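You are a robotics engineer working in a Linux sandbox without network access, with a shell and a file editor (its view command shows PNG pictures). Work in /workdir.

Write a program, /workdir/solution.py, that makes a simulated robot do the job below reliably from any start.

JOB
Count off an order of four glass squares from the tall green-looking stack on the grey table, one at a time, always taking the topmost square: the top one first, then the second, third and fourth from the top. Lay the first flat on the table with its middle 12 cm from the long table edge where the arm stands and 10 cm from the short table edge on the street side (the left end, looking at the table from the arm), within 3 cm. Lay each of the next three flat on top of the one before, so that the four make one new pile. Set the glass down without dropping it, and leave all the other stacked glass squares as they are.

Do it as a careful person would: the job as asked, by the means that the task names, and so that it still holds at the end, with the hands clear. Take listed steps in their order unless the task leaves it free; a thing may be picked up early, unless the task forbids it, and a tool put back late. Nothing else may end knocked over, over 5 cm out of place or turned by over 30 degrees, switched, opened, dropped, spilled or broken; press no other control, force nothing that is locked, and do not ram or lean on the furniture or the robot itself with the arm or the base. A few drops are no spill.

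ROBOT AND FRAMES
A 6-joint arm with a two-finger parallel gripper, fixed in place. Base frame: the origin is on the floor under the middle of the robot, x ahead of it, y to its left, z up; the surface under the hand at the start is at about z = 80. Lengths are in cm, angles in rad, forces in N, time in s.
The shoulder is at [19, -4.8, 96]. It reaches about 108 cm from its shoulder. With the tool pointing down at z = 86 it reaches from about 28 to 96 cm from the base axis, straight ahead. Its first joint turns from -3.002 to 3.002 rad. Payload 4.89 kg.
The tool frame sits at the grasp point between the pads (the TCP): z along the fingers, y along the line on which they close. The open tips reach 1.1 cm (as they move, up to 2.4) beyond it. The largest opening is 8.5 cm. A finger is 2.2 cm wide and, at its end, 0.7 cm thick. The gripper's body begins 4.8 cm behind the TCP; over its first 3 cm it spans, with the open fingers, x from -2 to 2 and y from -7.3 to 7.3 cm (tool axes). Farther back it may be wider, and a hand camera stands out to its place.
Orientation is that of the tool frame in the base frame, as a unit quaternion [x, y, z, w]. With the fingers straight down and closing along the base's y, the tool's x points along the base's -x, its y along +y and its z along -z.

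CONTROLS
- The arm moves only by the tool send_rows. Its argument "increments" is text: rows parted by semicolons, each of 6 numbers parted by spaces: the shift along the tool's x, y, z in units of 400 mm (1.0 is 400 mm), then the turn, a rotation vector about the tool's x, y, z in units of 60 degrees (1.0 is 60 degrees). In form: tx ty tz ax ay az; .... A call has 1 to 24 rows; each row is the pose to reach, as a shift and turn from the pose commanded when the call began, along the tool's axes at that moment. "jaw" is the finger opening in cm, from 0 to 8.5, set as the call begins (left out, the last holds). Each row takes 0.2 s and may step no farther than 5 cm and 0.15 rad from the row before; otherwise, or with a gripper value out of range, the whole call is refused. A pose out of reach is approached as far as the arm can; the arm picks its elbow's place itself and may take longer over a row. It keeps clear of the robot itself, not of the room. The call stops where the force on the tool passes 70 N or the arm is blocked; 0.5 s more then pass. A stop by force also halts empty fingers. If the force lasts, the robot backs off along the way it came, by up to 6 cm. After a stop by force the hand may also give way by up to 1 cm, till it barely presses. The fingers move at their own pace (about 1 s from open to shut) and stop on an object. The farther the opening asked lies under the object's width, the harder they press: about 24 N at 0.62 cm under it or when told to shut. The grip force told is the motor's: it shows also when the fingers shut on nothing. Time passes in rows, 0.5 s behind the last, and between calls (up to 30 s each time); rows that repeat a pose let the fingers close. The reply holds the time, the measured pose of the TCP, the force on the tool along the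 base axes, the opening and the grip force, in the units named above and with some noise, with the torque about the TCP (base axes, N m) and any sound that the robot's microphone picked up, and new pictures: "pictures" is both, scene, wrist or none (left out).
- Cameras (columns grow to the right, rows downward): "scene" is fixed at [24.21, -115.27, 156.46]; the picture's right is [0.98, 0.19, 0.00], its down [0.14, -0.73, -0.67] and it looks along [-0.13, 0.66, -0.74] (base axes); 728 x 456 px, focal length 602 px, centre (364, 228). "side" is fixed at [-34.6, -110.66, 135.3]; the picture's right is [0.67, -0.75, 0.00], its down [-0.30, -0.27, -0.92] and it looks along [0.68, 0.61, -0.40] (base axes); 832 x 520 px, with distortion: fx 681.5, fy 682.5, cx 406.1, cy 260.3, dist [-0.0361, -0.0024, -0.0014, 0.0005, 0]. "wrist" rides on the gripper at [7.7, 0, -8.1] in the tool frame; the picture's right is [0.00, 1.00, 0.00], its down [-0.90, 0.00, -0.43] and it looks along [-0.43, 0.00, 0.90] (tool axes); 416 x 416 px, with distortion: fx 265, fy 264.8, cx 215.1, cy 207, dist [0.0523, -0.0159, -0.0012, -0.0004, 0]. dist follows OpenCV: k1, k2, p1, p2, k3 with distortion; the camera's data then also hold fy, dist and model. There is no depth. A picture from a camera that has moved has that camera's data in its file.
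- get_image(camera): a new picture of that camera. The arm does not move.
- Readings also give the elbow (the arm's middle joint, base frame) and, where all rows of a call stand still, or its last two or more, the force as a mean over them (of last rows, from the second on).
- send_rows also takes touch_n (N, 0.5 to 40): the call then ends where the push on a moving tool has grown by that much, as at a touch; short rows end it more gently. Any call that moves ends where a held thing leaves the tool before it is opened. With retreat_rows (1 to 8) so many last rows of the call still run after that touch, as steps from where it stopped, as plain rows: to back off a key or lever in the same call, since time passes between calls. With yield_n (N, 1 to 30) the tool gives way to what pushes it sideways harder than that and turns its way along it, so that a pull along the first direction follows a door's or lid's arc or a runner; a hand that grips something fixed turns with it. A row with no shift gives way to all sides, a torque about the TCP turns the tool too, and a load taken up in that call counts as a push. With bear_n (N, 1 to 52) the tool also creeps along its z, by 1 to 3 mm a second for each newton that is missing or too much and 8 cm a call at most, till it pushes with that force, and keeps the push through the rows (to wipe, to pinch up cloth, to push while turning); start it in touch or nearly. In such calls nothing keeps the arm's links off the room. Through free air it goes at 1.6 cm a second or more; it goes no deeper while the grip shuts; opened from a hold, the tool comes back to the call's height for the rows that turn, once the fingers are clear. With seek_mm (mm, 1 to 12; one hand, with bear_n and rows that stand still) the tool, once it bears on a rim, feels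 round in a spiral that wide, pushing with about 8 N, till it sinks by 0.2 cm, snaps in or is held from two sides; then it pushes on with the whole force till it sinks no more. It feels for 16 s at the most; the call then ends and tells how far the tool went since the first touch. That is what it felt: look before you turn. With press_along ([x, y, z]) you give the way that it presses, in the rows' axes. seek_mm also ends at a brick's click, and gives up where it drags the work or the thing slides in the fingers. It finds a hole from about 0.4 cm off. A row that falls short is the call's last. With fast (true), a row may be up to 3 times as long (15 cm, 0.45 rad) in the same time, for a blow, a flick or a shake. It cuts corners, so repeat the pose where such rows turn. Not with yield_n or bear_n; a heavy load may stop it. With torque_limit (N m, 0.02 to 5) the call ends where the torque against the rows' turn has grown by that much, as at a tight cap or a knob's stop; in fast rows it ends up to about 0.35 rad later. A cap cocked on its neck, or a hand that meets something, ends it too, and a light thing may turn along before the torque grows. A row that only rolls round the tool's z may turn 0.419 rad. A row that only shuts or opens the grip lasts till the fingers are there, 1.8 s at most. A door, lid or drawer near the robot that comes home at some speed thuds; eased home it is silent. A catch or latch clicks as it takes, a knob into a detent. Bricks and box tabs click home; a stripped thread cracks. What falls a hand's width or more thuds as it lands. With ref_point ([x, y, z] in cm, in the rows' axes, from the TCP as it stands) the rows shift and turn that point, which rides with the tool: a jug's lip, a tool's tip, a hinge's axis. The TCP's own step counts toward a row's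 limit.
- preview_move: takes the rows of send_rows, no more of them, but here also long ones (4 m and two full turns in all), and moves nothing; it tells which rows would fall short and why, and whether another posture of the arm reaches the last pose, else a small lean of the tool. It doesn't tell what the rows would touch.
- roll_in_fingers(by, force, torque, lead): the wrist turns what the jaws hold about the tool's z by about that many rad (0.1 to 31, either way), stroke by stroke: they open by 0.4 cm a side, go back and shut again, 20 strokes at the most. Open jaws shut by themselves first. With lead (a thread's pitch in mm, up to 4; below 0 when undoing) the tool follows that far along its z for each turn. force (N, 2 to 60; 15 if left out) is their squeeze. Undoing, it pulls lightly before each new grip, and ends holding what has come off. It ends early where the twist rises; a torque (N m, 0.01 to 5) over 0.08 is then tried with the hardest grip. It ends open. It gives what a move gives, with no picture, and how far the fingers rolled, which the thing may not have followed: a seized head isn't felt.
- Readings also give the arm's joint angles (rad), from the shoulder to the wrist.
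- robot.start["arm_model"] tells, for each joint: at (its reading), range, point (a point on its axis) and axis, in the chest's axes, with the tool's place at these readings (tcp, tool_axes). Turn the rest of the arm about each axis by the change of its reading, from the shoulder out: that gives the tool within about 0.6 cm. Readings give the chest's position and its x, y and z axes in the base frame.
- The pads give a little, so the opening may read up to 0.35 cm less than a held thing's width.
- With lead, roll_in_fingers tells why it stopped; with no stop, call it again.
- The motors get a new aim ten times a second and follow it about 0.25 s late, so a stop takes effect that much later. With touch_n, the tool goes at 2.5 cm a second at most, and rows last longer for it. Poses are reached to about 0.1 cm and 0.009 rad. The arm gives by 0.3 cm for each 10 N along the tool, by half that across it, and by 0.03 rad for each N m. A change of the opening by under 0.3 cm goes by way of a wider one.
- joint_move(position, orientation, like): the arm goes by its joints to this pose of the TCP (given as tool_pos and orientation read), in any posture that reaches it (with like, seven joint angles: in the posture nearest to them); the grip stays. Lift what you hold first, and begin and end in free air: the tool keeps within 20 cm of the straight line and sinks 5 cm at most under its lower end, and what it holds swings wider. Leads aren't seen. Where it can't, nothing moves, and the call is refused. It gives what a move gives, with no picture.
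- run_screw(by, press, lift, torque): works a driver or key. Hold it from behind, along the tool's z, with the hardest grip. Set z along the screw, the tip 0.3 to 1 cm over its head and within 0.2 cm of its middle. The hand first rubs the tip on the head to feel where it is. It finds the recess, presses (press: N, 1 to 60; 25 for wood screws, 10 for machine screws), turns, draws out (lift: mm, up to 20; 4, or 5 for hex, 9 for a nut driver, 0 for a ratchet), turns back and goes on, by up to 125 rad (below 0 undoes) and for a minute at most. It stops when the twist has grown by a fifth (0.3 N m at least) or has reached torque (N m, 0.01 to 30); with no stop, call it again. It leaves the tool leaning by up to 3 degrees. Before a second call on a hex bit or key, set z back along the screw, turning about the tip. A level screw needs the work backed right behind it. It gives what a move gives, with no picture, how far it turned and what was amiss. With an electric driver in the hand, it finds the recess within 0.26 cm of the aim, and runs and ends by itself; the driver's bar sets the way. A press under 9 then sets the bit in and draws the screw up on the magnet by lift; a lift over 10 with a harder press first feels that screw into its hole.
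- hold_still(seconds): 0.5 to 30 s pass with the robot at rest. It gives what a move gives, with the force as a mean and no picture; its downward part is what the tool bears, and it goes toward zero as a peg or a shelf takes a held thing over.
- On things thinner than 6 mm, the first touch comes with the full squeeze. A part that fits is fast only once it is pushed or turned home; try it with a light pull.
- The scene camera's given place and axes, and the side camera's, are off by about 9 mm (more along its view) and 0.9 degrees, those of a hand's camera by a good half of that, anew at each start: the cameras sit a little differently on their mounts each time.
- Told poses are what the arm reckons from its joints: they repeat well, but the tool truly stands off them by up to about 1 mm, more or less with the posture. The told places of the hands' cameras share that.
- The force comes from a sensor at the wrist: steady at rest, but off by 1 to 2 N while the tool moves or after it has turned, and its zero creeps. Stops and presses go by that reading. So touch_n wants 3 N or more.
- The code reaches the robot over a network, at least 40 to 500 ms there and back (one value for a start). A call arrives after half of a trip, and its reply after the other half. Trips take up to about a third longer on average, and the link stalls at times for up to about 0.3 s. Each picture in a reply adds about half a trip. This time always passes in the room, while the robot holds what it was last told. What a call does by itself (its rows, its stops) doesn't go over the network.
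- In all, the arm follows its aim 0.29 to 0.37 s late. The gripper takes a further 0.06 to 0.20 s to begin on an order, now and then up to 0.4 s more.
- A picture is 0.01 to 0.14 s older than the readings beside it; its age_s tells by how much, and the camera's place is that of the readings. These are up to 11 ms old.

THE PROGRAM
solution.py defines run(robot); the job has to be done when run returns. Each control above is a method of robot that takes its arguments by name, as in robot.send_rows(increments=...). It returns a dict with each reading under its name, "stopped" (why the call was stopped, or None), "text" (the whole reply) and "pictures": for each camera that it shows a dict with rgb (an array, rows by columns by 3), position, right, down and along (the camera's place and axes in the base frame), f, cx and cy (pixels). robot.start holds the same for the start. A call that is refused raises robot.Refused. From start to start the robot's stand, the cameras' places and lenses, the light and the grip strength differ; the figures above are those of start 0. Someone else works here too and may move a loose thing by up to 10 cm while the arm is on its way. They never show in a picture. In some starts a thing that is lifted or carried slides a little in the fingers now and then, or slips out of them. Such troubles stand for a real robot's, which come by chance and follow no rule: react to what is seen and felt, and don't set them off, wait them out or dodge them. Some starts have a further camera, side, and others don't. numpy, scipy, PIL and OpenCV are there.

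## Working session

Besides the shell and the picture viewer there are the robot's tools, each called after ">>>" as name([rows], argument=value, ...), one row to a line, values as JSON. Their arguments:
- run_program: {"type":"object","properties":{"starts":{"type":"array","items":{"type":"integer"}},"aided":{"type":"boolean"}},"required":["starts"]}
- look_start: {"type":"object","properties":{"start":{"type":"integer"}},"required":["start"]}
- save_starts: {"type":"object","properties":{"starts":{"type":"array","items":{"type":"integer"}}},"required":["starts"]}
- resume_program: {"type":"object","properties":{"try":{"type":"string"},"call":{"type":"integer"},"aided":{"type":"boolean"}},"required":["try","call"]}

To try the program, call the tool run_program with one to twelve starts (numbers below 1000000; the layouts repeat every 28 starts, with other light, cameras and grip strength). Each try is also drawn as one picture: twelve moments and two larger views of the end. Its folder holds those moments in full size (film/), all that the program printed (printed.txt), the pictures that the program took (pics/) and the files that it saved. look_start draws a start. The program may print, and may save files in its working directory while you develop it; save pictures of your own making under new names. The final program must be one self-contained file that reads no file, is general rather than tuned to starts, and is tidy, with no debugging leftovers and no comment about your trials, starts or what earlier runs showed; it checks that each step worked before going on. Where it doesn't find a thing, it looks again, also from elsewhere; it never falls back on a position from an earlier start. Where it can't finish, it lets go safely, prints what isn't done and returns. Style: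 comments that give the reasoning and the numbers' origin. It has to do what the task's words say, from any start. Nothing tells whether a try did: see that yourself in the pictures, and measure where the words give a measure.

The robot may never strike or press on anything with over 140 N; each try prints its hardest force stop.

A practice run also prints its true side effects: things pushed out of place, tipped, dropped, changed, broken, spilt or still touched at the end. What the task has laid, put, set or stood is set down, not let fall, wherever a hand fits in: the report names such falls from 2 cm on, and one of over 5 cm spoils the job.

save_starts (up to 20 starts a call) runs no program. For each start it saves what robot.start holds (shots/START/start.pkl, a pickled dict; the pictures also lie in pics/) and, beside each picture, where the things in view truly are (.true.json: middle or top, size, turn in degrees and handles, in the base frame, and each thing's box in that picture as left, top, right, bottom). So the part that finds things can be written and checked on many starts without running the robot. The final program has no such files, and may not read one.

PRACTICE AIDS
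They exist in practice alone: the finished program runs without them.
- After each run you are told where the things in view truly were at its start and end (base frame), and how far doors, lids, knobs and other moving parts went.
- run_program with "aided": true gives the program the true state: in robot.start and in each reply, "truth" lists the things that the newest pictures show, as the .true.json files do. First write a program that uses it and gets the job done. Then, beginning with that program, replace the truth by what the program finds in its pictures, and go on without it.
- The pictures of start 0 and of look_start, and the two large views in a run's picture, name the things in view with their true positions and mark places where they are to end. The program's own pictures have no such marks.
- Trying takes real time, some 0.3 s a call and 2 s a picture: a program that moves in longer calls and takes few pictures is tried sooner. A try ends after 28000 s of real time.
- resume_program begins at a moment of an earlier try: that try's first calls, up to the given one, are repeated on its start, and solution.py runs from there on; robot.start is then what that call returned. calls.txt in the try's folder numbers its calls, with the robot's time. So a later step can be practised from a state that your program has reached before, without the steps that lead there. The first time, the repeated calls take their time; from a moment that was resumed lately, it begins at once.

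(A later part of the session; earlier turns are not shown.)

View /workdir/m.png

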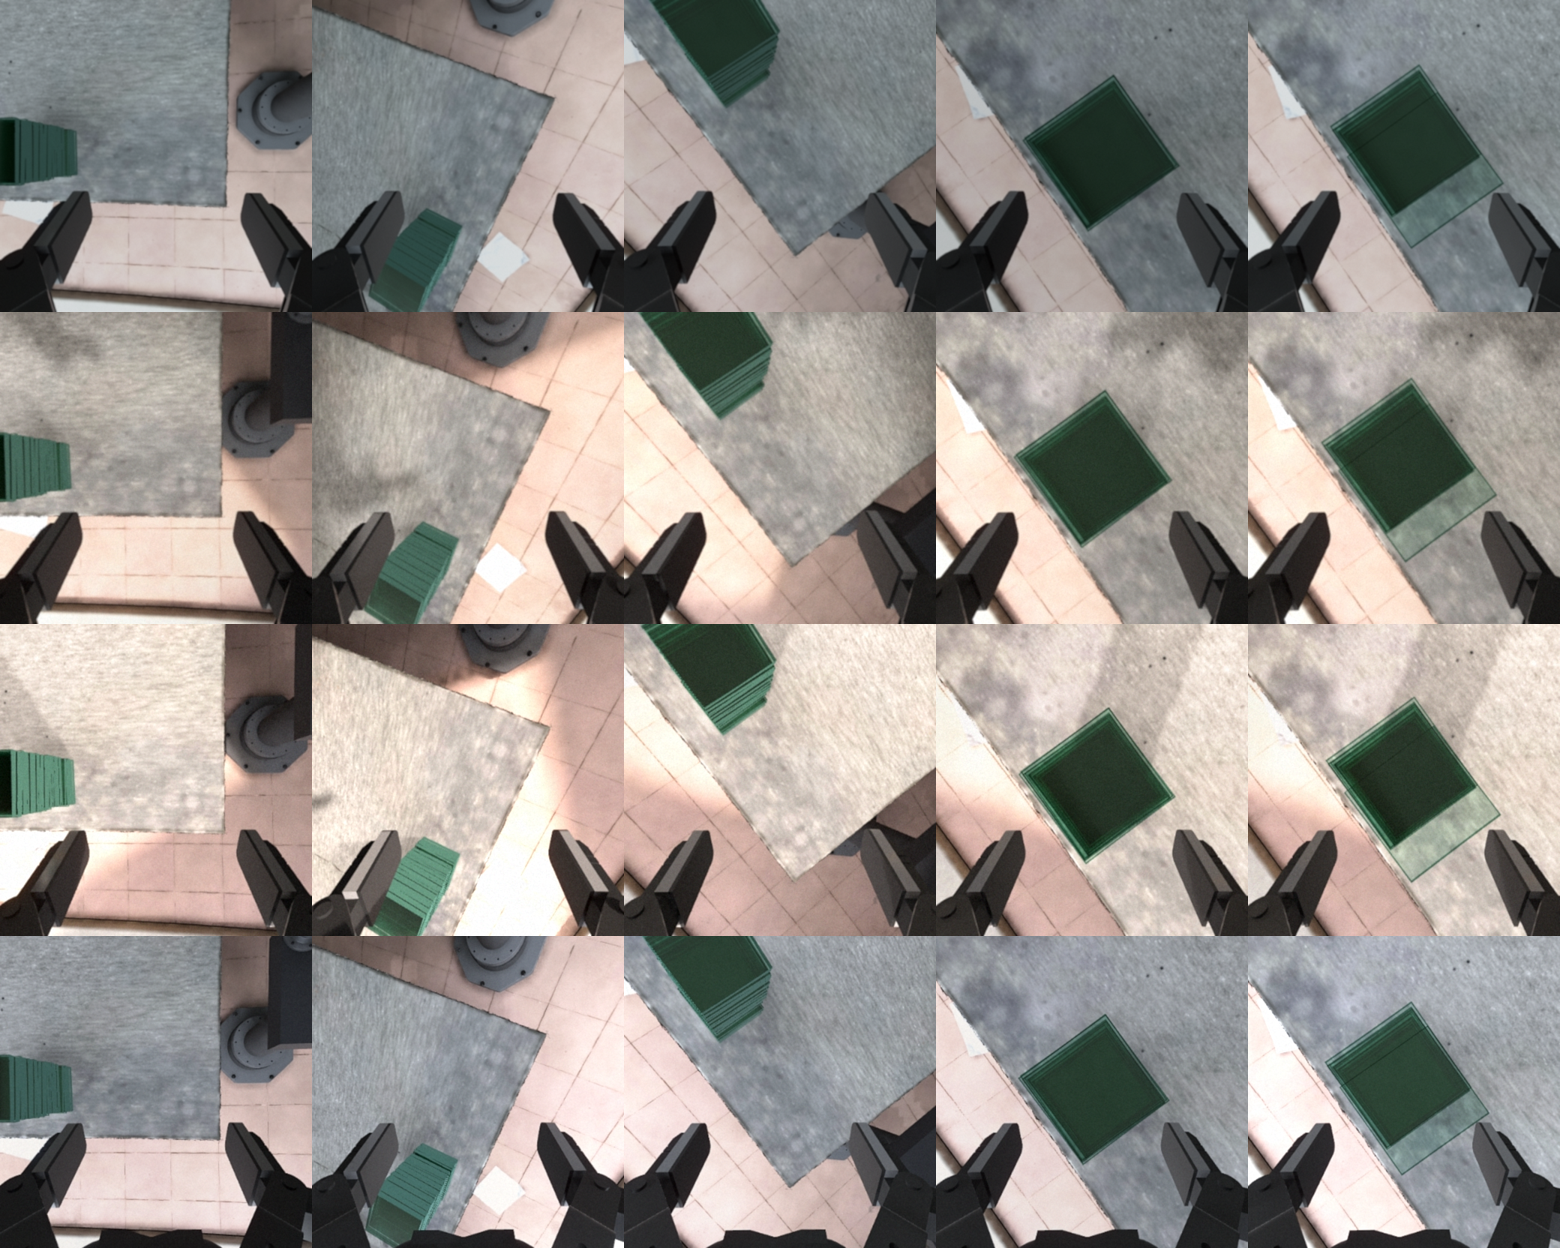

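```bash
cd /workdir; cat > dev/p1.py <<'E'
import itertools
import cv2
import numpy as np
from scipy import ndimage
from scipy.optimize import least_squares, minimize
from scipy.spatial.transform import Rotation
UP=np.array([0,0,1.])
def flat(heading):
    return np.array([np.cos(heading), np.sin(heading), 0.0])
class View:
    def __init__(self, picture, mount_error=np.zeros(6)):
        self.rgb = np.asarray(picture["rgb"], np.float32)
        self.told_eye = np.array(picture["position"], float)
        self.told_axes = np.column_stack([picture[k] for k in ("right", "down", "along")])
        self.matrix = np.array([[picture["f"], 0, picture["cx"]],[0, picture.get("fy", picture["f"]), picture["cy"]], [0, 0, 1.0]])
        self.dist = np.array(picture.get("dist", np.zeros(5)), float)
        self.free = np.ones(self.rgb.shape[:2], np.float32)
        self.correct(mount_error)
        self.grey=np.log(self.rgb.mean(2)+8)
        r,g,b=np.log(cv2.GaussianBlur(self.rgb,(0,0),.6)+8).transpose(2,0,1)
        self.green=g-.6*r-.4*b
    def correct(self, e):
        self.eye = self.told_eye + self.told_axes @ e[:3]
        self.axes = self.told_axes @ Rotation.from_rotvec(e[3:]).as_matrix()
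    def project(self, points):
        local = (points - self.eye) @ self.axes
        depth = np.maximum(local[..., 2], 1e-3)
        x, y = local[..., 0] / depth, local[..., 1] / depth
        k1, k2, p1, p2, k3 = self.dist
        r2 = np.minimum(x * x + y * y, 2.0)
        radial = 1 + r2 * (k1 + r2 * (k2 + r2 * k3))
        x,y=np.clip(x,-20,20),np.clip(y,-20,20)
        u = x * radial + 2 * p1 * x * y + p2 * (r2 + 2 * x * x)
        v = y * radial + 2 * p2 * x * y + p1 * (r2 + 2 * y * y)
        return np.stack([u, v], -1) * np.diag(self.matrix)[:2] + self.matrix[:2, 2]
    def rays(self,pixels):
        xy=cv2.undistortPoints(np.asarray(pixels,float).reshape(-1,1,2),self.matrix,self.dist)[:,0]
        return np.c_[xy,np.ones(len(xy))]@self.axes.T
    def on_plane(self,pixels,z):
        d=self.rays(pixels)
        return self.eye+d*((z-self.eye[2])/d[:,2:])
    def sample(self,image,points):
        px=self.project(points).astype(np.float32)
        out=cv2.remap(image,px,None,cv2.INTER_LINEAR)
        out[cv2.remap(self.free,px,None,cv2.INTER_LINEAR)<.99]=np.nan
        return out
    def hide(self,corners):
        cv2.fillConvexPoly(self.free,cv2.convexHull(self.project(corners).round().astype(np.int32)),0)
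def box(xs,ys,zs): return np.array(list(itertools.product(xs,ys,zs)),float)
def wview(r,e=np.zeros(6)):
    v=View(r['pictures']['wrist'],e);p=np.array(r['tool_pos']);R=Rotation.from_quat(r['orientation']).as_matrix();w=r['grip_width']/2
    tip=2.4-1.3*(w/4.25)**2
    for s in(1,-1):
        v.hide(p+box((-1.2,1.6),(s*(w-.6),s*(w+1.9)),(-4,tip+.6))@R.T)
        v.hide(p+box((-2,2),(s*(w-.6),s*8),(-6,-2))@R.T)
    v.hide(p+box((-2,2.6),(-8,8),(-7,-4.8))@R.T)
    v.p,v.R=p,R
    return v
def grid(centre,heading,along,across):
    return centre+along[:,None,None]*flat(heading)+across[None,:,None]*flat(heading+np.pi/2)
def calibrate(views,centre):
    cell,half,reach=.15,18,20
    ticks=np.arange(-36,36,cell);G=grid(centre,0,ticks,ticks)
    maps=[v.sample(v.grey,G) for v in views]
    maps=[cv2.GaussianBlur(m,(5,5),.8)-cv2.GaussianBlur(m,(15,15),4) for m in maps]
    pairs=[]
    for i,j in itertools.combinations(range(len(views)),2):
        A,B=[],[]
        for r,c in itertools.product(range(half+reach,len(ticks)-half-reach,22),repeat=2):
            patch=maps[i][r-half:r+half+1,c-half:c+half+1];n=half+reach
            area=maps[j][r-n:r+n+1,c-n:c+n+1]
            if np.isnan(patch).any() or np.isnan(area).any(): continue
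            s=cv2.matchTemplate(area,patch,cv2.TM_CCOEFF_NORMED)
            a,b=np.unravel_index(s.argmax(),s.shape)
            if s[a,b]<.5 or min(a,b)==0 or max(a,b)==2*reach: continue
            da=(s[a+1,b]-s[a-1,b])/(4*s[a,b]-2*s[a+1,b]-2*s[a-1,b]+1e-9)
            db=(s[a,b+1]-s[a,b-1])/(4*s[a,b]-2*s[a,b+1]-2*s[a,b-1]+1e-9)
            A.append(G[r,c]);B.append(G[r,c]+cell*np.array([a+da-reach,b+db-reach,0]))
        if A: pairs.append((views[i],views[i].project(np.array(A)),views[j],views[j].project(np.array(B))))
    def gaps(x):
        for v in views: v.correct(x[:6])
        return np.concatenate([(a.on_plane(p,centre[2]+x[6])-b.on_plane(q,centre[2]+x[6]))[:,:2] for a,p,b,q in pairs])
    x=np.zeros(7);prior=np.array([.5,.5,.5,.01,.01,.01,1])
    for sc in(.5,.05):
        x=least_squares(lambda x:np.r_[gaps(x).ravel(),.02*x/prior],x,loss='cauchy',f_scale=sc,x_scale=prior).x
    e=np.linalg.norm(gaps(x),axis=1)
    return x[:6],centre[2]+x[6],e
E
cat > dev/t1.py <<'E'
import sys,pickle,time;sys.path.insert(0,'dev')
from p1 import *
np.set_printoptions(precision=3,suppress=True,linewidth=200)
for s in (1,3,4,8):
    L=pickle.load(open(f'runs/005_start{s}/log.pkl','rb'))
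    c=np.array(L[0]['truth'][0]['centre'])
    for tags in (('o0','o1','o2','o3','top'),('o0','o1','o2','o3'),('o1','o2','o3')):
        V=[wview([r for r in L if r.get('tag')==t][0]) for t in tags]
        t=time.time();e,z,res=calibrate(V,np.array([c[0]-8,c[1]+15,80]))
        print(s,e[:3],np.degrees(e[3:]),round(z,2),len(res),(res<.1).sum(),np.median(res).round(3),round(time.time()-t,1))
E
python3 dev/t1.py
```

```text
1 [0.065 0.306 0.374] [ 0.061 -0.937 -0.324] 79.93 542 479 0.035 0.3
1 [0.079 0.228 0.644] [-0.046 -0.961 -0.126] 79.91 516 463 0.028 0.2
1 [0.259 0.286 0.475] [ 0.027 -1.16   0.513] 79.91 226 202 0.025 0.1
3 [ 0.226 -0.147  0.603] [-0.416  0.188  0.27 ] 80.12 552 488 0.026 0.2
3 [ 0.261 -0.146  0.633] [-0.43   0.147  0.435] 80.13 531 470 0.023 0.2
3 [ 0.243 -0.153  0.533] [-0.428  0.169  0.346] 80.13 236 209 0.025 0.1
4 [ 0.115 -0.519  0.375] [-0.171 -0.324  0.378] 80.05 545 474 0.025 0.2
4 [ 0.104 -0.531  0.432] [-0.185 -0.314  0.345] 80.04 520 456 0.025 0.2
4 [ 0.14  -0.453  0.939] [-0.15  -0.361  0.54 ] 80.07 230 203 0.028 0.1
8 [ 0.329  0.286 -0.544] [-0.37   0.396  0.202] 80.08 554 492 0.027 0.2
8 [ 0.288  0.316 -0.686] [-0.316  0.448 -0.016] 80.07 533 474 0.022 0.1
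8 [0.308 0.4   0.111] [-0.279  0.406  0.18 ] 80.12 238 211 0.022 0.1
```

```bash
cd /workdir; cat > dev/t2.py <<'E'
import sys,pickle,time;sys.path.insert(0,'dev')
from p1 import *
np.set_printoptions(precision=2,suppress=True,linewidth=220)
rows=[]
for s in (1,3,4,8):
    L=pickle.load(open(f'runs/005_start{s}/log.pkl','rb'))
    c=np.array(L[0]['truth'][0]['centre']);g=c*[1,1,0]+[2.4,30.5,80]
    get=lambda t:[r for r in L if r.get('tag')==t]
    e,z,res=calibrate([wview(get(t)[0]) for t in ('o0','o1','o2','o3','top')],np.array([c[0]-8,c[1]+15,80]))
    T=np.arange(-12,12,.1)
    lv=[]
    for r in get('pile'):
        v=wview(r,e);m=v.sample(v.green,grid(g,0,T,T));lv.append(np.nanmedian(m[90:150,90:150])-np.nanmedian(m[:50]))
    print(s,'levels',np.array(lv),'table',np.nanmedian(m[:50]).round(3),np.nanstd(m[:50]).round(3))
    ims=[]
    for t,k in(('pile',0),('held',1),('held',3),('lift',1)):
        v=wview(get(t)[k],e)
        if t!='pile':ims.append((v.rgb*(.6+.4*v.free[...,None])).astype(np.uint8))
        if k<2 and t!='lift': ims.append(np.repeat(np.clip(v.green*600+60,0,255)[...,None],3,2).astype(np.uint8))
    if s!=3: rows.append(np.hstack(ims))
cv2.imwrite('m.png',cv2.resize(np.vstack(rows)[...,::-1],None,fx=.8,fy=.8,interpolation=cv2.INTER_AREA))
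E
python3 dev/t2.py
```

```text
1 levels [0.04 0.13 0.2  0.27] table 0.03 0.007
3 levels [0.04 0.13 0.21 0.28] table -0.003 0.008
4 levels [0.04 0.12 0.21 0.3 ] table -0.014 0.008
8 levels [0.04 0.13 0.2  0.27] table 0.006 0.008
```

View /workdir/m.png

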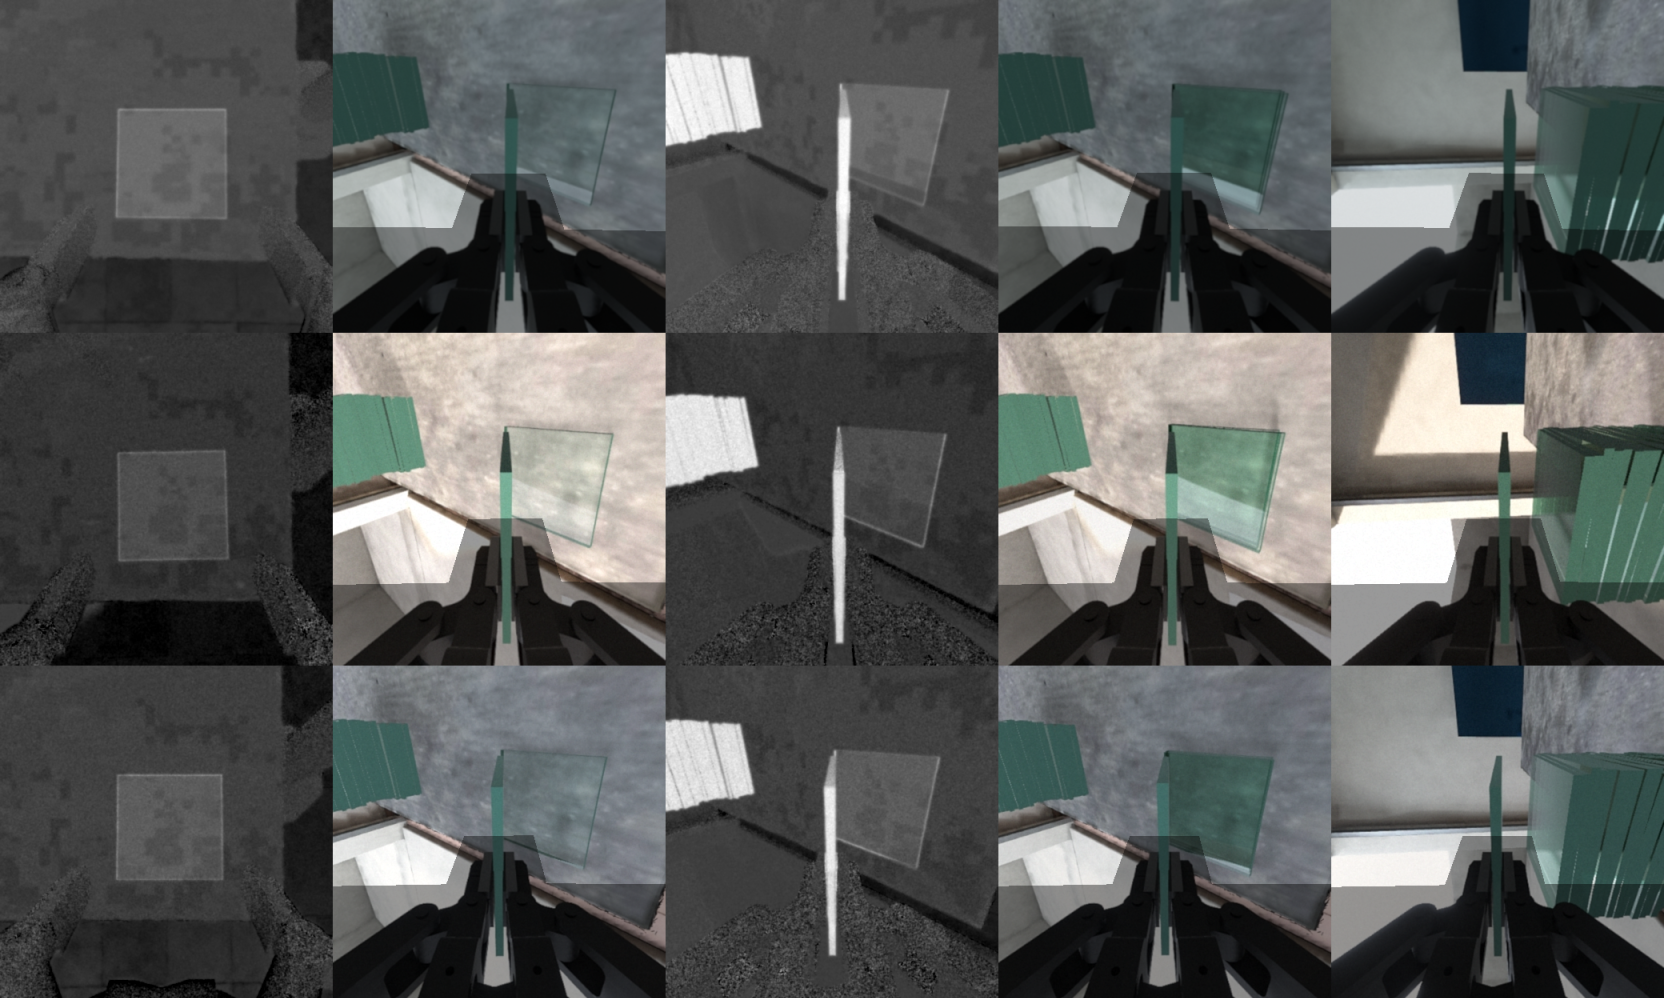

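```bash
cd /workdir; cat > dev/a_see.py <<'E'
"""Move the top four glass squares of the stack, one by one, to a new pile.

A square is wider than the jaws open, so it is handled as a glazier would: the
fingertips draw it a little way off the stack, the jaws pinch the free rim, and
at the pile its far edge is set down first and its near edge is let down along
the lower finger. Lengths are in cm, angles in rad, forces in N.
"""
import itertools
from collections import namedtuple

import cv2
import numpy as np
from scipy.optimize import least_squares, minimize
from scipy.spatial import ConvexHull
from scipy.spatial.transform import Rotation

# The order, as the task gives it.
ORDER = 4
FROM_LONG_EDGE = 12.0
FROM_SHORT_EDGE = 10.0
PLACE_TOLERANCE = 3.0

# First guesses only; all three are measured before the glass is touched.
TABLE_GUESS = 80.0
SIDE_GUESS = 11.0
STACK_GUESS = 17.0

# The hand, from its data sheet.
JAW_MAX = 8.5
FINGER_HALF_WIDTH = 1.1
FINGER_THICKNESS = 0.7

# Each layer of clear glass adds about this much greenness (see View) to what lies
# behind it. The cut rims are opaque and show twice RIM_GREEN or nearly.
LAYER_GREEN = 0.073
RIM_GREEN = 0.18

UP = np.array([0.0, 0.0, 1.0])
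QUARTER = np.pi / 2
DEGREE = np.pi / 180

# A level square: the middle of its upper face and the heading of one of its sides.
Square = namedtuple("Square", "middle heading")


class Trouble(Exception):
    """A step failed and could not be put right."""


# ---------------------------------------------------------------- geometry

def flat(heading):
    """The level unit vector with this heading."""
    return np.array([np.cos(heading), np.sin(heading), 0.0])


def heading_of(vector):
    return np.arctan2(vector[1], vector[0])


def at_height(point, z):
    return np.array([point[0], point[1], z])


def apart(a, b):
    """Level distance between two points."""
    return np.hypot(a[0] - b[0], a[1] - b[1])


def nearest_side(heading, wanted):
    """Of a square's four equal headings, the one nearest to the wanted one."""
    return wanted + (heading - wanted + QUARTER / 2) % QUARTER - QUARTER / 2


def turned(vector):
    return Rotation.from_rotvec(vector).as_matrix()


def box(xs, ys, zs):
    return np.array(list(itertools.product(xs, ys, zs)), float)


def grid(middle, heading, along, across):
    """Level points round middle; rows advance along the heading, columns to its left."""
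    return (middle + np.asarray(along)[:, None, None] * flat(heading)
            + np.asarray(across)[None, :, None] * flat(heading + QUARTER))


def tip_reach(jaw):
    """How far the tips stand beyond the TCP: they swing from 1.1 open to 2.3 shut."""
    return 2.3 - 1.2 * (jaw / JAW_MAX) ** 3


def pinch_axes(heading, pitch):
    """Tool axes: fingers along the heading and pitched down, the one above the other."""
    z = flat(heading) * np.cos(pitch) - UP * np.sin(pitch)
    x = flat(heading - QUARTER)
    return np.column_stack([x, np.cross(z, x), z])


def rake_axes(heading, pitch):
    """As pinch_axes, but with the fingers side by side and the camera beneath them."""
    return pinch_axes(heading, pitch) @ turned([0, 0, QUARTER])


# ---------------------------------------------------------------- seeing

class View:
    """A picture with its camera's geometry, its brightness and its greenness."""

    def __init__(self, picture):
        self.told_eye = np.array(picture["position"], float)
        self.told_axes = np.column_stack([picture[k] for k in ("right", "down", "along")])
        self.eye, self.axes = self.told_eye, self.told_axes
        self.lens = np.array([[picture["f"], 0, picture["cx"]],
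                              [0, picture.get("fy", picture["f"]), picture["cy"]],
                              [0, 0, 1.0]])
        self.dist = np.array(picture.get("dist", np.zeros(5)), float)
        # In logarithms, exposure and colour cast are mere offsets; the 8 tames the
        # grain in the dark. The weights make sunlight and blue shade come out alike.
        rgb = cv2.GaussianBlur(np.asarray(picture["rgb"], np.float32), (0, 0), 0.6)
        red, green, blue = np.log(rgb + 8).transpose(2, 0, 1)
        self.grey = (red + green + blue) / 3
        self.green = green - 0.6 * red - 0.4 * blue
        self.green -= np.median(self.green)
        self.free = np.ones(self.grey.shape, np.float32)

    def correct(self, error):
        """Apply a mounting error: shift and rotation vector, in the camera's axes."""
        self.eye = self.told_eye + self.told_axes @ error[:3]
        self.axes = self.told_axes @ turned(error[3:])

    def hide(self, corners):
        """Mark what lies behind this convex body as not seen."""
        hull = cv2.convexHull(self.project(corners).round().astype(np.int32))
        cv2.fillConvexPoly(self.free, hull, 0)

    def project(self, points):
        local = (points - self.eye) @ self.axes
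        xy = np.clip(local[..., :2] / np.maximum(local[..., 2:], 1e-3), -20, 20)
        x, y = xy[..., 0], xy[..., 1]
        k1, k2, p1, p2, k3 = self.dist
        r2 = np.minimum(x * x + y * y, 2.0)  # the polynomial holds only in the picture
        radial = 1 + r2 * (k1 + r2 * (k2 + r2 * k3))
        u = x * radial + 2 * p1 * x * y + p2 * (r2 + 2 * x * x)
        v = y * radial + 2 * p2 * x * y + p1 * (r2 + 2 * y * y)
        return np.stack([u, v], -1) * np.diag(self.lens)[:2] + self.lens[:2, 2]

    def on_plane(self, pixels, z):
        """Where the rays through these pixels meet the level plane at height z."""
        pixels = np.asarray(pixels, float).reshape(-1, 1, 2)
        xy = cv2.undistortPoints(pixels, self.lens, self.dist)[:, 0]
        rays = np.column_stack([xy, np.ones(len(xy))]) @ self.axes.T
        return self.eye + rays * (z - self.eye[2]) / np.minimum(rays[:, 2:], -1e-3)

    def sample(self, image, points):
        """The image's values at a 2-D array of points; NaN where they are not seen."""
        pixels = self.project(points).astype(np.float32)
        values = cv2.remap(image, pixels, None, cv2.INTER_LINEAR)
        values[cv2.remap(self.free, pixels, None, cv2.INTER_LINEAR) < 0.99] = np.nan
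        return values

    def green_blobs(self):
        """Outlines of the solid green patches, largest first; thin rims are opened away."""
        mask = (self.green > RIM_GREEN) & (self.free > 0)
        mask = cv2.morphologyEx(mask.astype(np.uint8), cv2.MORPH_OPEN, np.ones((5, 5)))
        outlines, _ = cv2.findContours(mask, cv2.RETR_EXTERNAL, cv2.CHAIN_APPROX_NONE)
        return sorted((o[:, 0] for o in outlines), key=cv2.contourArea, reverse=True)


def known_mean(values, axis=None):
    """Mean of the values that were seen; 0 where there are none."""
    return np.nansum(values, axis) / np.maximum(np.isfinite(values).sum(axis), 1)


def match_texture(first, second, middle):
    """Pixel pairs that show the same spots of the table in two views."""
    # Patches 5.5 cm wide are sought 3 cm round their place: twice what the mounting
    # error makes of it from half a metre away.
    cell, half, search = 0.15, 18, 20
    ticks = np.arange(-40, 40, cell)
    points = grid(middle, 0, ticks, ticks)
    maps = [view.sample(view.grey, points) for view in (first, second)]
    maps = [cv2.GaussianBlur(m, (5, 5), 0.8) - cv2.GaussianBlur(m, (15, 15), 4) for m in maps]
    wide = half + search
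    here, there = [], []
    for r, c in itertools.product(range(wide, len(ticks) - wide, 20), repeat=2):
        patch = maps[0][r - half:r + half + 1, c - half:c + half + 1]
        area = maps[1][r - wide:r + wide + 1, c - wide:c + wide + 1]
        if np.isnan(patch).any() or np.isnan(area).any():
            continue
        score = cv2.matchTemplate(area, patch, cv2.TM_CCOEFF_NORMED)
        i, j = np.unravel_index(score.argmax(), score.shape)
        if score[i, j] < 0.5 or min(i, j) == 0 or max(i, j) == 2 * search:
            continue
        di, dj = ((s[2] - s[0]) / (4 * s[1] - 2 * s[0] - 2 * s[2] + 1e-9)
                  for s in (score[i - 1:i + 2, j], score[i, j - 1:j + 2]))
        here.append(points[r, c])
        there.append(points[r, c] + cell * np.array([i + di - search, j + dj - search, 0]))
    return first.project(np.reshape(here, (-1, 3))), second.project(np.reshape(there, (-1, 3)))


def calibrate(views, middle):
    """The hand camera's mounting error and the table's height, or None.

    They are the values at which all views agree on where the table's texture lies.
    """
    pairs = [(a, b, *match_texture(a, b, middle)) for a, b in itertools.combinations(views, 2)]
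    pairs = [pair for pair in pairs if len(pair[2])]
    if sum(len(pair[2]) for pair in pairs) < 40:
        return None
    spread = np.array([0.5, 0.5, 0.5, 0.01, 0.01, 0.01, 1.0])  # errors to be expected

    def misfit(x):
        for view in views:
            view.correct(x[:6])
        z = middle[2] + x[6]
        gaps = [(a.on_plane(p, z) - b.on_plane(q, z))[:, :2].ravel() for a, b, p, q in pairs]
        return np.concatenate(gaps + [0.02 * x / spread])

    x = np.zeros(7)
    for outlier in (0.5, 0.05):
        x = least_squares(misfit, x, loss="cauchy", f_scale=outlier, x_scale=spread).x
    if np.median(np.abs(misfit(x))) > 0.15:
        return None
    return x[:6], middle[2] + x[6]


def find_corner(views, foot, outward):
    """The table's near left corner and the heading away from its near edge, or None.

    Laid into the table's plane, its edges fall on the same lines in every view, while
    lines on the floor do not. The corner is the best right angle of such lines that
    has the stack's foot inside it.
    """
    cell, leg = 0.25, 100  # each leg is followed for 25 cm
    along, across = np.arange(-70, 20, cell), np.arange(-30, 45, cell)

    def best_at(heading):
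        points = grid(foot, heading, along, across)
        lines = [[], []]
        for view in views:
            grey, green = view.sample(view.grey, points), view.sample(view.green, points)
            green[green > RIM_GREEN / 2] = np.nan
            for axis, shape in enumerate([(3, 13), (13, 3)]):
                kernel = np.full(shape, 1 / 39, np.float32)
                # The floor differs little in greenness, but that little is telling.
                slopes = [cv2.filter2D(np.gradient(m, axis=axis), -1, kernel)
                          for m in (grey, 6 * green)]
                lines[axis].append(np.minimum(np.hypot(*slopes), 0.1))
        agreed = [np.where(np.isfinite(each).sum(0) >= 2, np.fmin.reduce(each), 0)
                  for each in np.array(lines)]
        near = cv2.blur(agreed[0], (leg, 1), anchor=(leg - 1, 0), borderType=cv2.BORDER_CONSTANT)
        left = cv2.blur(agreed[1], (1, leg), anchor=(0, 0), borderType=cv2.BORDER_CONSTANT)
        score = np.sqrt(np.maximum(near * left, 0))
        score *= (along < -SIDE_GUESS / 2)[:, None] & (across > 0)[None, :]
        i, j = np.unravel_index(score.argmax(), score.shape)
        return score[i, j], heading, points[i, j]

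    heading = outward
    for span, step in ((36, 2), (1.5, 0.5)):
        trials = heading + np.arange(-span, span + step, step) * DEGREE
        score, heading, corner = max(map(best_at, trials), key=lambda found: found[0])
    # The table's own grain scores about 0.01.
    return (corner, heading) if score > 0.025 else None


def spot_stack(view, table, base):
    """Roughly where a green block of the stack's size stands within reach, or None."""
    for outline in view.green_blobs()[:4]:
        middle = view.on_plane(outline.mean(0), table + STACK_GUESS / 2)[0]
        scale = (middle - view.eye) @ view.axes[:, 2] / view.lens[0, 0]
        share = cv2.contourArea(outline) * scale ** 2 / (SIDE_GUESS * STACK_GUESS)
        if 0.3 < share < 2.5 and 30 < apart(middle, base) < 110:
            return at_height(middle, table)
    return None


def outside_by(pixels, corners):
    """Signed distances of pixels from the outline of a convex body's projected corners."""
    planes = ConvexHull(corners, qhull_options="QJ").equations
    return (pixels @ planes[:, :2].T + planes[:, 2]).max(1)


def fit_stack(views, foot, heading):
    """The top and the side of the upright block that fits the stack's outlines, or None."""
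    outlines = []
    for view in views:
        aim = tuple(view.project(foot + UP * STACK_GUESS / 2))
        clear = cv2.erode(view.free, np.ones((7, 7)), borderValue=0)
        for outline in view.green_blobs()[:3]:
            if cv2.pointPolygonTest(outline, aim, True) > -20:
                outlines.append((view, outline[clear[outline[:, 1], outline[:, 0]] > 0]))
                break
    if len(outlines) < 2:
        return None

    def misfit(x):
        half = (-x[3] / 2, x[3] / 2)
        corners = at_height(x, foot[2]) + box(half, half, (0, x[2])) @ turned(UP * x[4]).T
        return np.concatenate([outside_by(o, view.project(corners)) for view, o in outlines])

    fits = [least_squares(misfit, [*foot[:2], STACK_GUESS, SIDE_GUESS, heading + turn],
                          loss="soft_l1", diff_step=1e-4) for turn in (0, QUARTER / 2)]
    fit = min(fits, key=lambda f: f.cost)
    if np.median(np.abs(fit.fun)) > 4:
        return None
    x = fit.x
    return Square(at_height(x, foot[2] + x[2]), nearest_side(x[4], heading)), x[3]


def rim_steps(view, square, side, height):
    """How much greener it is just inside than just outside each side of a square pile."""
    inside = np.array([-0.35, -0.25, -0.15, -0.05])
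    steps = []
    for heading in square.heading + QUARTER * np.arange(4):
        # Of a side that faces the camera, it is the foot that bounds the green.
        faces = (view.eye - square.middle) @ flat(heading) > side / 2
        points = grid(square.middle - UP * height * faces, heading,
                      side / 2 + np.r_[inside, -inside], np.linspace(-0.46, 0.46, 50) * side)
        green = view.sample(view.green, points)
        steps.append(known_mean(green[:4].mean(0) - green[4:].mean(0)))
    return np.array(steps)


def settle_square(view, guess, side, height):
    """The square next to the guess whose sides best fit the green's border, or None."""
    def moved(x):
        return Square(guess.middle + [x[0], x[1], 0], guess.heading + x[2] / side)

    fit = minimize(lambda x: -rim_steps(view, moved(x), side, height).sum(), np.zeros(3),
                   method="Nelder-Mead",
                   options={"initial_simplex": 0.4 * np.eye(4, 3) - 0.1, "xatol": 0.01})
    # One side may be lost in a reflection or behind the hand.
    shown = rim_steps(view, moved(fit.x), side, height) > LAYER_GREEN / 3
    return moved(fit.x) if shown.sum() >= 3 else None


def find_square(view, guess, side, height, radius):
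    """The clearest square of glass within radius of the guess, at any turn, or None."""
    cell = 0.2
    ticks = np.arange(-radius - side, radius + side, cell)
    half = int(round(side / 2 / cell))
    allowed = np.hypot(*np.meshgrid(ticks, ticks)) <= radius
    found = []
    for heading in guess.heading + np.arange(-45, 45, 3) * DEGREE:
        points = grid(guess.middle, heading, ticks, ticks)
        green = view.sample(view.green, points)
        score = 0
        for axis, line in enumerate([(2 * half - 1, 3), (3, 2 * half - 1)]):
            rise = cv2.blur(np.nan_to_num(np.gradient(green, axis=axis)), line)
            # Roots favour four fair sides over one strong line.
            for sign in (1, -1):
                score = score + np.sqrt(np.maximum(sign * np.roll(rise, sign * half, axis), 0))
        i, j = np.unravel_index((score * allowed).argmax(), score.shape)
        found.append((score[i, j], Square(points[i, j], heading)))
    return settle_square(view, max(found, key=lambda f: f[0])[1], side, height)


def border(view, middle, heading, least, most, across):
    """How far from middle, along the heading, the last glass ends; None if none does.

    The search runs from least to most, on a strip that spans the two values of across.
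    """
    cell = 0.04
    ticks = np.arange(least, most, cell)
    green = view.sample(view.green, grid(middle, heading, ticks, np.linspace(*across, 25)))
    fall = known_mean(green[:-8] - green[8:], axis=1)
    ends = np.flatnonzero(fall > LAYER_GREEN * 0.6)
    if not len(ends):
        return None
    i = ends[-1]
    while i > 0 and fall[i - 1] > fall[i]:
        i -= 1
    return ticks[i + 4]


def layers_in(view, middle, heading, inside, outside, half_width):
    """Layers of glass on one stretch along the heading, judged against a bare stretch."""
    across = np.linspace(-half_width, half_width, 40)
    covered, bare = (known_mean(view.sample(view.green, grid(middle, heading,
                                                             np.linspace(*span, 20), across)))
                     for span in (inside, outside))
    return (covered - bare) / LAYER_GREEN


def fit_held(view, tool_pos, tool_axes, guess, side, thickness):
    """A pinched square's middle (tool x, z) and its turn about the tool's y, or None.

    The camera sees it edge-on, as a green strip. The strip's ends give the bearing of
    two corners, and its width along the way gives their distance.
    """
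    def corners(x):
        half = (-side / 2, side / 2)
        local = box(half, (-thickness / 2, thickness / 2), half) @ turned([x[4], x[2], x[5]]).T
        return view.project(tool_pos + (local + [x[0], x[3], x[1]]) @ tool_axes.T)

    start = np.r_[guess, 0, 0, 0]
    mask = (cv2.GaussianBlur(view.green, (1, 5), 0) > RIM_GREEN).astype(np.uint8)
    mask[:, np.abs(np.arange(mask.shape[1]) - corners(start)[:, 0].mean()) > 20] = 0
    mask = cv2.morphologyEx(mask, cv2.MORPH_OPEN, np.ones((7, 3)))
    outlines, _ = cv2.findContours(mask, cv2.RETR_EXTERNAL, cv2.CHAIN_APPROX_NONE)
    outline = max(outlines, key=len, default=np.zeros((0, 1, 2)))[:, 0]
    if len(outline) < 200:
        return None
    ends = np.array([outline[:, 1].min() - 0.5, outline[:, 1].max() + 0.5])
    spread = np.array([1.0, 1.0, 0.2, 0.1, 0.02, 0.02])

    def misfit(x):
        seen = corners(x)
        return np.r_[0.2 * (outside_by(outline, seen) - x[6]),
                     [seen[:, 1].min(), seen[:, 1].max()] - ends, (x[:6] - start) / spread]

    fit = least_squares(misfit, np.r_[start, 0], loss="soft_l1", f_scale=0.5,
                        x_scale=np.r_[spread, 1], diff_step=None)
    return fit.x[:3]
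E
cat > dev/t3.py <<'E'
import sys,pickle,time,json;sys.path.insert(0,'dev')
from a_see import *
np.set_printoptions(precision=2,suppress=True,linewidth=220)
def wview(r,e=np.zeros(6)):
    v=View(r['pictures']['wrist']);v.correct(e);p=np.array(r['tool_pos']);R=Rotation.from_quat(r['orientation']).as_matrix();w=r['grip_width']/2
    for s in(1,-1):
        v.hide(p+box((-1.2,1.5),(s*(w-.5),s*(w+1.8)),(-4,tip_reach(2*w)+.5))@R.T)
        v.hide(p+box((-2,2),(s*(w-.5),s*8),(-6,-2.5))@R.T)
    v.hide(p+box((-2,2.6),(-8,8),(-7,-4.8))@R.T)
    v.p,v.R=p,R
    return v
if __name__=='__main__':
  o=[]
  for s in range(40):
    d=pickle.load(open(f'shots/{s}/start.pkl','rb'))
    c=np.array([t for cam in('scene','side') for t in json.load(open(f'shots/{s}/pics/000_{cam}.true.json'))['things'] if t['name'].startswith('top')][0]['centre'])
    o.append('/'.join('%.0f'%apart(p,c) if p is not None else 'None' for p in (spot_stack(View(d['pictures'][k]),80,[6,0]) for k in('scene','side'))))
  print(*o)
  for s in (1,3,4,8):
    L=pickle.load(open(f'runs/005_start{s}/log.pkl','rb'))
    c=np.array(L[0]['truth'][0]['centre']);corner=np.array(L[0]['truth'][1]['top'])+[13,16,0];g=corner-[10,12,0]
    get=lambda t:[r for r in L if r.get('tag')==t]
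    V=[wview(get(t)[0]) for t in ('o0','o1','o2','o3','top')]
    f=spot_stack(V[3],80,[6,0]);out=heading_of(f-[6,0,0])
    t=time.time();e,z=calibrate(V,f-15*flat(out));f[2]=z
    co,h=find_corner(V,f,out);sq,side=fit_stack(V,f,h)
    print(s,'spot',f-c,'corner',co-corner,round(h/DEGREE,1),'stack',sq.middle-c-[0,0,.25],round(sq.heading/DEGREE,1),round(side,2),'t %.1f'%(time.time()-t))
    top=lambda r,g:max([t for t in r['truth'] if 'centre' in t and apart(t['centre'],g)<12],key=lambda t:t['centre'][2])
    for k in range(4):
        r=get('top')[k];t=top(r,c);m=np.array(t['centre'])+[0,0,.25];v=wview(r,e)
        q=find_square(v,Square(m+[1,1,0],h),10.9,17,6)
        b=np.array([border(v,q.middle,q.heading+i*QUARTER,4,6.5,(-3,3)) for i in range(4)])
        print('  top',(q.middle-m)[:2],'%.1f'%(nearest_side(q.heading-t['yaw']*DEGREE,0)/DEGREE),b,end=' ')
        r=get('out')[k];t=top(r,c);m2=np.array(t['centre']);v=wview(r,e)
        b=[border(v,q.middle,q.heading+np.pi,5,11,a) for a in((-4,-1),(1,4))]
        w=[border(v,q.middle-flat(q.heading)*(np.mean(b)-1.2),q.heading+i*QUARTER,4,6.5,(-.7,.7)) for i in(1,-1)]
        print('out %.2f'%(q.middle[1]+np.mean(b)-5.45-m2[1]),np.array(w),'lay %.2f'%layers_in(v,q.middle-flat(q.heading)*np.mean(b),q.heading,(.4,1.6),(-1.6,-.4),4),end=' ')
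        r=get('lift')[k];v=wview(r,e);t=top(r,c);print('held',fit_held(v,v.p,v.R,[.5,5,0],10.9,.5)-[*(v.R.T@(t['centre']-v.p))[[0,2]],0],end=' ')
        r=get('pile')[k];v=wview(r,e);t=top(r,g);m=np.array(t['centre'])+[0,0,.25]
        q=find_square(v,Square(m+[1,1,0],h),10.9,.5*k+.5,12);print('pile',(q.middle-m)[:2],'%.2f'%layers_in(v,q.middle,q.heading,(-4,4),(7,9),4))
E
python3 dev/t3.py
```

```text
3/None 1/1 2/None 9/1 4/1 3/2 3/3 0/4 4/4 1/0 None/1 2/1 2/2 1/4 2/1 1/5 2/8 3/2 3/1 1/3 2/4 1/2 1/7 2/1 3/3 1/4 1/7 3/3 3/4 1/6 2/5 5/7 2/1 3/1 1/1 0/2 None/1 1/3 2/3 1/None
1 spot [ -1.14  -1.65 -17.37] corner [-0.45 -0.21 -0.07] -90.2 stack [-0.01  0.14 -0.22] -88.9 10.55 t 2.8
  top [-0.1   0.02] -0.2 [5.44 6.32 5.36 5.4 ] out 0.13 [5.6  5.36] lay 1.23 held [-1.46  1.16 -0.2 ] pile [-0.02  0.18] 0.54
  top [-0.04  0.17] -0.1 [5.56 5.44 5.44 5.52] out 0.14 [5.48 5.52] lay 1.22 held [-1.44  1.18 -0.21] pile [ 0.04 -0.04] 1.75
  top [0.01 0.13] -0.1 [5.4  5.36 5.32 5.4 ] out 0.14 [5.52 5.4 ] lay 1.22 held [-1.57  1.23 -0.21] pile [ 0.  -0.4] 2.78
  top [-0.14  0.17] -0.6 [5.28 5.52 5.32 5.36] out 0.18 [5.32 5.64] lay 1.21 held [-1.48  1.22 -0.21] pile [ 0.03 -0.36] 3.67
3 spot [  0.04  -2.3  -17.18] corner [-0.36 -0.05  0.12] -90.0 stack [ 0.06  0.16 -0.13] -88.6 10.53 t 2.7
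  top [0.02 0.01] 0.3 [5.4  5.36 5.36 5.4 ] out 0.08 [5.56 5.44] lay 1.16 held [-1.7   1.21 -0.24] pile [0.12 0.05] 0.51
  top [0.14 0.13] 0.2 [5.56 5.4  5.44 5.52] out 0.08 [5.48 5.48] lay 1.18 held [-1.95  1.42 -0.24] pile [ 0.14 -0.  ] 1.75
  top [0.09 0.11] 0.4 [5.36 6.08 5.32 5.4 ] out 0.08 [5.44 5.52] lay 1.15 held [-1.83  1.34 -0.23] pile [ 0.13 -0.37] 2.90
  top [0.04 0.05] -0.2 [5.28 5.48 5.36 5.4 ] out 0.06 [5.44 5.52] lay 1.16 held [-1.66  1.24 -0.21] pile [ 0.08 -0.29] 3.87
4 spot [  0.03  -1.88 -17.26] corner [-0.17  0.07  0.04] -90.3 stack [ 0.06  0.19 -0.42] -88.8 10.66 t 2.7
  top [-0.03 -0.02] -0.1 [5.4  5.36 5.32 5.4 ] out 0.09 [6.32 5.36] lay 1.16 held [-2.29  1.62 -0.28] pile [0.17 0.03] 0.49
  top [0.08 0.1 ] 0.1 [5.52 6.24 5.48 5.52] out 0.05 [6.2  5.52] lay 1.10 held [-2.67  1.92 -0.3 ] pile [ 0.13 -0.1 ] 1.60
  top [0.11 0.11] 0.4 [5.28 6.16 5.24 5.4 ] out 0.08 [6.16 5.52] lay 1.13 held [-1.53  1.23 -0.26] pile [ 0.13 -0.28] 2.88
  top [0.07 0.08] -0.6 [5.28 5.52 5.32 5.4 ] out 0.13 [6.28 5.56] lay 1.09 held [-0.74  0.79 -0.22] pile [ 0.12 -0.04] 4.08
8 spot [ -0.01  -1.98 -17.21] corner [-0.46  0.24  0.09] -89.0 stack [ 0.1   0.2  -0.15] -88.8 10.6 t 2.6
  top [0.01 0.05] 0.1 [5.52 5.4  5.44 5.52] out 0.22 [5.72 5.44] lay 1.18 held [-1.47  1.12 -0.21] pile [0.02 0.1 ] 0.51
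  top [0.13 0.28] -0.3 [5.76 5.44 5.4  5.64] out 0.21 [5.48 5.64] lay 1.19 held [-1.62  1.26 -0.23] pile [0.07 0.02] 1.71
  top [0.11 0.11] 0.3 [5.48 5.44 5.4  5.48] out 0.18 [5.56 5.56] lay 1.18 held [-1.51  1.14 -0.22] pile [ 0.1 -0.2] 2.77
  top [-0.02  0.12] 0.2 [5.36 5.68 5.4  5.4 ] out 0.17 [5.6  5.52] lay 1.19 held [-1.49  1.06 -0.22] pile [ 0.06 -0.22] 3.61
```

```bash
cd /workdir; python3 - <<'E'
s=open('dev/a_see.py').read()
s=s.replace("""    spread = np.array([1.0, 1.0, 0.2, 0.1, 0.02, 0.02])
""","""    # Against the black fingers the strip looks too wide, so only its free part counts.
    outline = outline[view.free[outline[:, 1], outline[:, 0]] > 0]
    spread = np.array([1.0, 1.0, 0.2, 0.1, 0.02, 0.02])
""").replace(", diff_step=None","").replace("LAYER_GREEN = 0.073","LAYER_GREEN = 0.082")
open('dev/a_see.py','w').write(s)
E
cat > dev/t4.py <<'E'
from t3 import *
for s in (1,3,4,8):
    L=pickle.load(open(f'runs/005_start{s}/log.pkl','rb'))
    c=np.array(L[0]['truth'][0]['centre'])
    get=lambda t:[r for r in L if r.get('tag')==t]
    V=[wview(get(t)[0]) for t in ('o0','o1','o2','o3','top')]
    e,z=calibrate(V,at_height(c+[-5,15,0],80))
    for tag in('lift','low'):
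      for k in range(4):
        r=get(tag)[k];v=wview(r,e);t=min([t for t in r['truth'] if 'centre' in t],key=lambda t:np.linalg.norm(t['centre']-v.p-v.R[:,2]*5.7))
        print(tag,fit_held(v,v.p,v.R,[.5,5,0],10.9,.5)-[*(v.R.T@(t['centre']-v.p))[[0,2]],0],end=' ')
      print()
E
python3 dev/t4.py
```

```text
lift [-0.87  0.77 -0.18] lift [-0.56  0.61 -0.16] lift [-1.54  1.22 -0.21] lift [-0.63  0.66 -0.16] 
low [-0.59  0.57 -0.16] low [-0.03  0.3  -0.13] low [-1.55  1.27 -0.21] low [-1.58  1.31 -0.2 ] 
lift [-1.7   1.24 -0.24] lift [-1.97  1.45 -0.23] lift [-1.79  1.33 -0.23] lift [-1.69  1.28 -0.21] 
low [-1.77  1.23 -0.24] low [-1.91  1.44 -0.25] low [-1.21  1.   -0.22] low [-1.15  0.98 -0.21] 
lift [-0.55  0.58 -0.22] lift [-0.59  0.67 -0.21] lift [-0.55  0.59 -0.21] lift [-0.51  0.63 -0.21] 
low [-1.81  1.32 -0.2 ] low [-0.73  0.68 -0.22] low [-0.4   0.48 -0.2 ] low [-0.74  0.69 -0.22] 
lift [-0.56  0.42 -0.18] lift [-0.8   0.71 -0.19] lift [-0.56  0.5  -0.18] lift [-0.63  0.47 -0.18] 
low [-0.74  0.68 -0.18] low [-0.76  0.58 -0.18] low [-0.74  0.63 -0.18] low [-0.58  0.5  -0.18] 
```

```bash
cd /workdir; cat > dev/t5.py <<'E'
from t3 import *
ims=[]
for s in (1,3,4,8):
    L=pickle.load(open(f'runs/005_start{s}/log.pkl','rb'))
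    c=np.array(L[0]['truth'][0]['centre'])
    get=lambda t:[r for r in L if r.get('tag')==t]
    V=[wview(get(t)[0]) for t in ('o0','o1','o2','o3','top')]
    e,z=calibrate(V,at_height(c+[-5,15,0],80))
    r=get('lift')[1];v=wview(r,e);t=min([t for t in r['truth'] if 'centre' in t],key=lambda t:np.linalg.norm(t['centre']-v.p-v.R[:,2]*5.7))
    P=v.project(t['centre']+box((-5.45,5.45),(-.25,.25),(-5.45,5.45))@v.R.T)
    for im in (r['pictures']['wrist']['rgb'],np.repeat(((v.green>RIM_GREEN)*200).astype(np.uint8)[...,None],3,2)):
        im=cv2.resize(im,None,fx=2,fy=2)
        for p in P: cv2.circle(im,(int(p[0]*2+1),int(p[1]*2+1)),2,(255,0,0),-1)
        ims.append(im[180:,350:510])
cv2.imwrite('m.png',np.hstack(ims)[...,::-1])
E
python3 dev/t5.py
```

```text
(no output)
```

View /workdir/m.png

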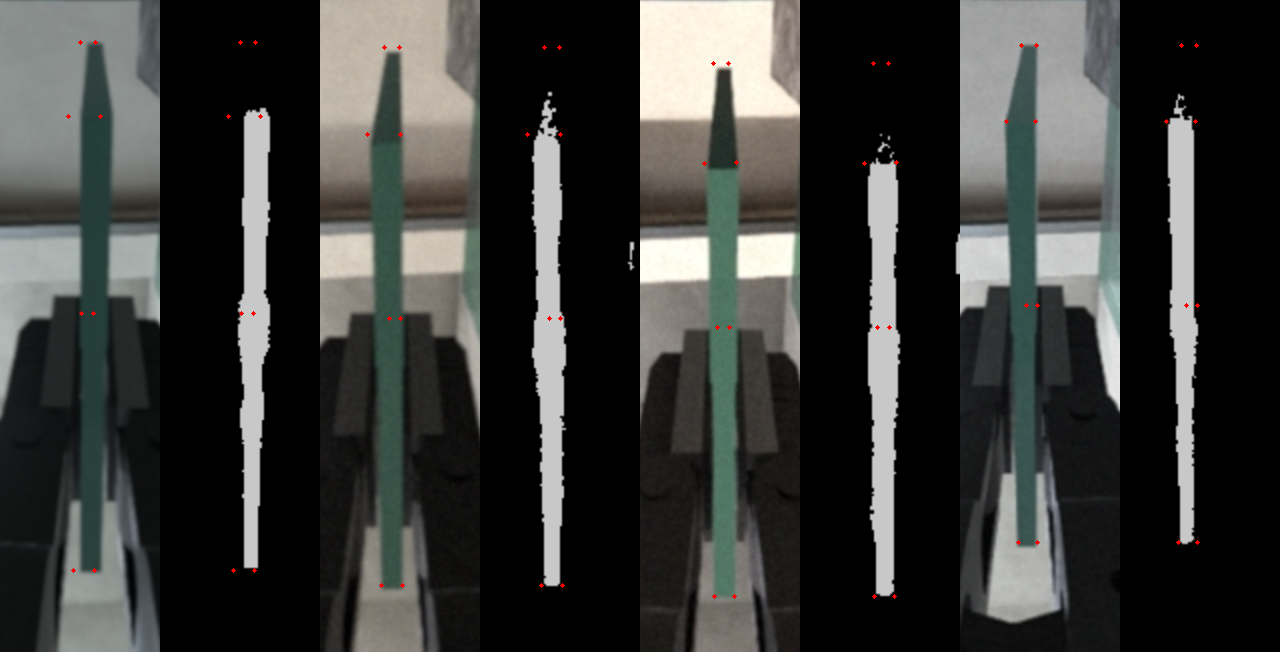

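```bash
cd /workdir; python3 - <<'E'
s=open('dev/a_see.py').read()
a=s.index("    mask = (cv2.GaussianBlur(view.green, (1, 5)");b=s.index("    outlines, _ = cv2.findContours(mask, cv2.RETR_EXTERNAL, cv2.CHAIN_APPROX_NONE)\n    outline = max")
s=s[:a]+"""    # The strip is 17 pixels wide at most; whatever is wider is background. Its border
    # is taken at half its height row by row, since a rim in shade is far less green.
    strip = cv2.morphologyEx(cv2.blur(view.green, (3, 3)), cv2.MORPH_TOPHAT, np.ones((1, 25)))
    strip[:, np.abs(np.arange(strip.shape[1]) - corners(start)[:, 0].mean()) > 20] = 0
    mask = strip > np.maximum(strip.max(1, keepdims=True) / 2, LAYER_GREEN * 0.8)
    mask = cv2.morphologyEx(mask.astype(np.uint8), cv2.MORPH_OPEN, np.ones((7, 3)))
"""+s[b:]
open('dev/a_see.py','w').write(s)
E
python3 dev/t4.py
```

```text
lift [-0.16  0.05 -0.01] lift [-0.06 -0.    0.  ] lift [-0.1 -0.  -0. ] lift [-0.11  0.06 -0.01] 
low [-0.06 -0.01 -0.02] low [ 0.17 -0.1  -0.01] low [-1.3   1.   -0.19] low [-0.49  0.49 -0.16] 
lift [-0.26  0.01 -0.02] lift [-0.3   0.08  0.  ] lift [-0.25  0.07 -0.01] lift [-0.21  0.05 -0.  ] 
low [-0.18 -0.05 -0.02] low [-0.2   0.07 -0.  ] low [-0.22  0.1  -0.02] low [-0.2   0.04 -0.01] 
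lift [-0.72  0.43 -0.06] lift [-0.56  0.3  -0.02] lift [-0.47  0.26 -0.02] lift [-0.79  0.54 -0.05] 
low [-0.26  0.07 -0.01] low [-0.39  0.05  0.01] low [-0.31  0.08 -0.01] low [-0.32  0.07  0.  ] 
lift [-0.01 -0.13 -0.  ] lift [-0.   -0.09 -0.  ] lift [-0.   -0.14 -0.  ] lift [-0.01 -0.18 -0.02] 
low [-0.01 -0.08  0.  ] low [-0.03 -0.16 -0.  ] low [-0.07 -0.08 -0.01] low [ 0.04 -0.12 -0.02] 
```

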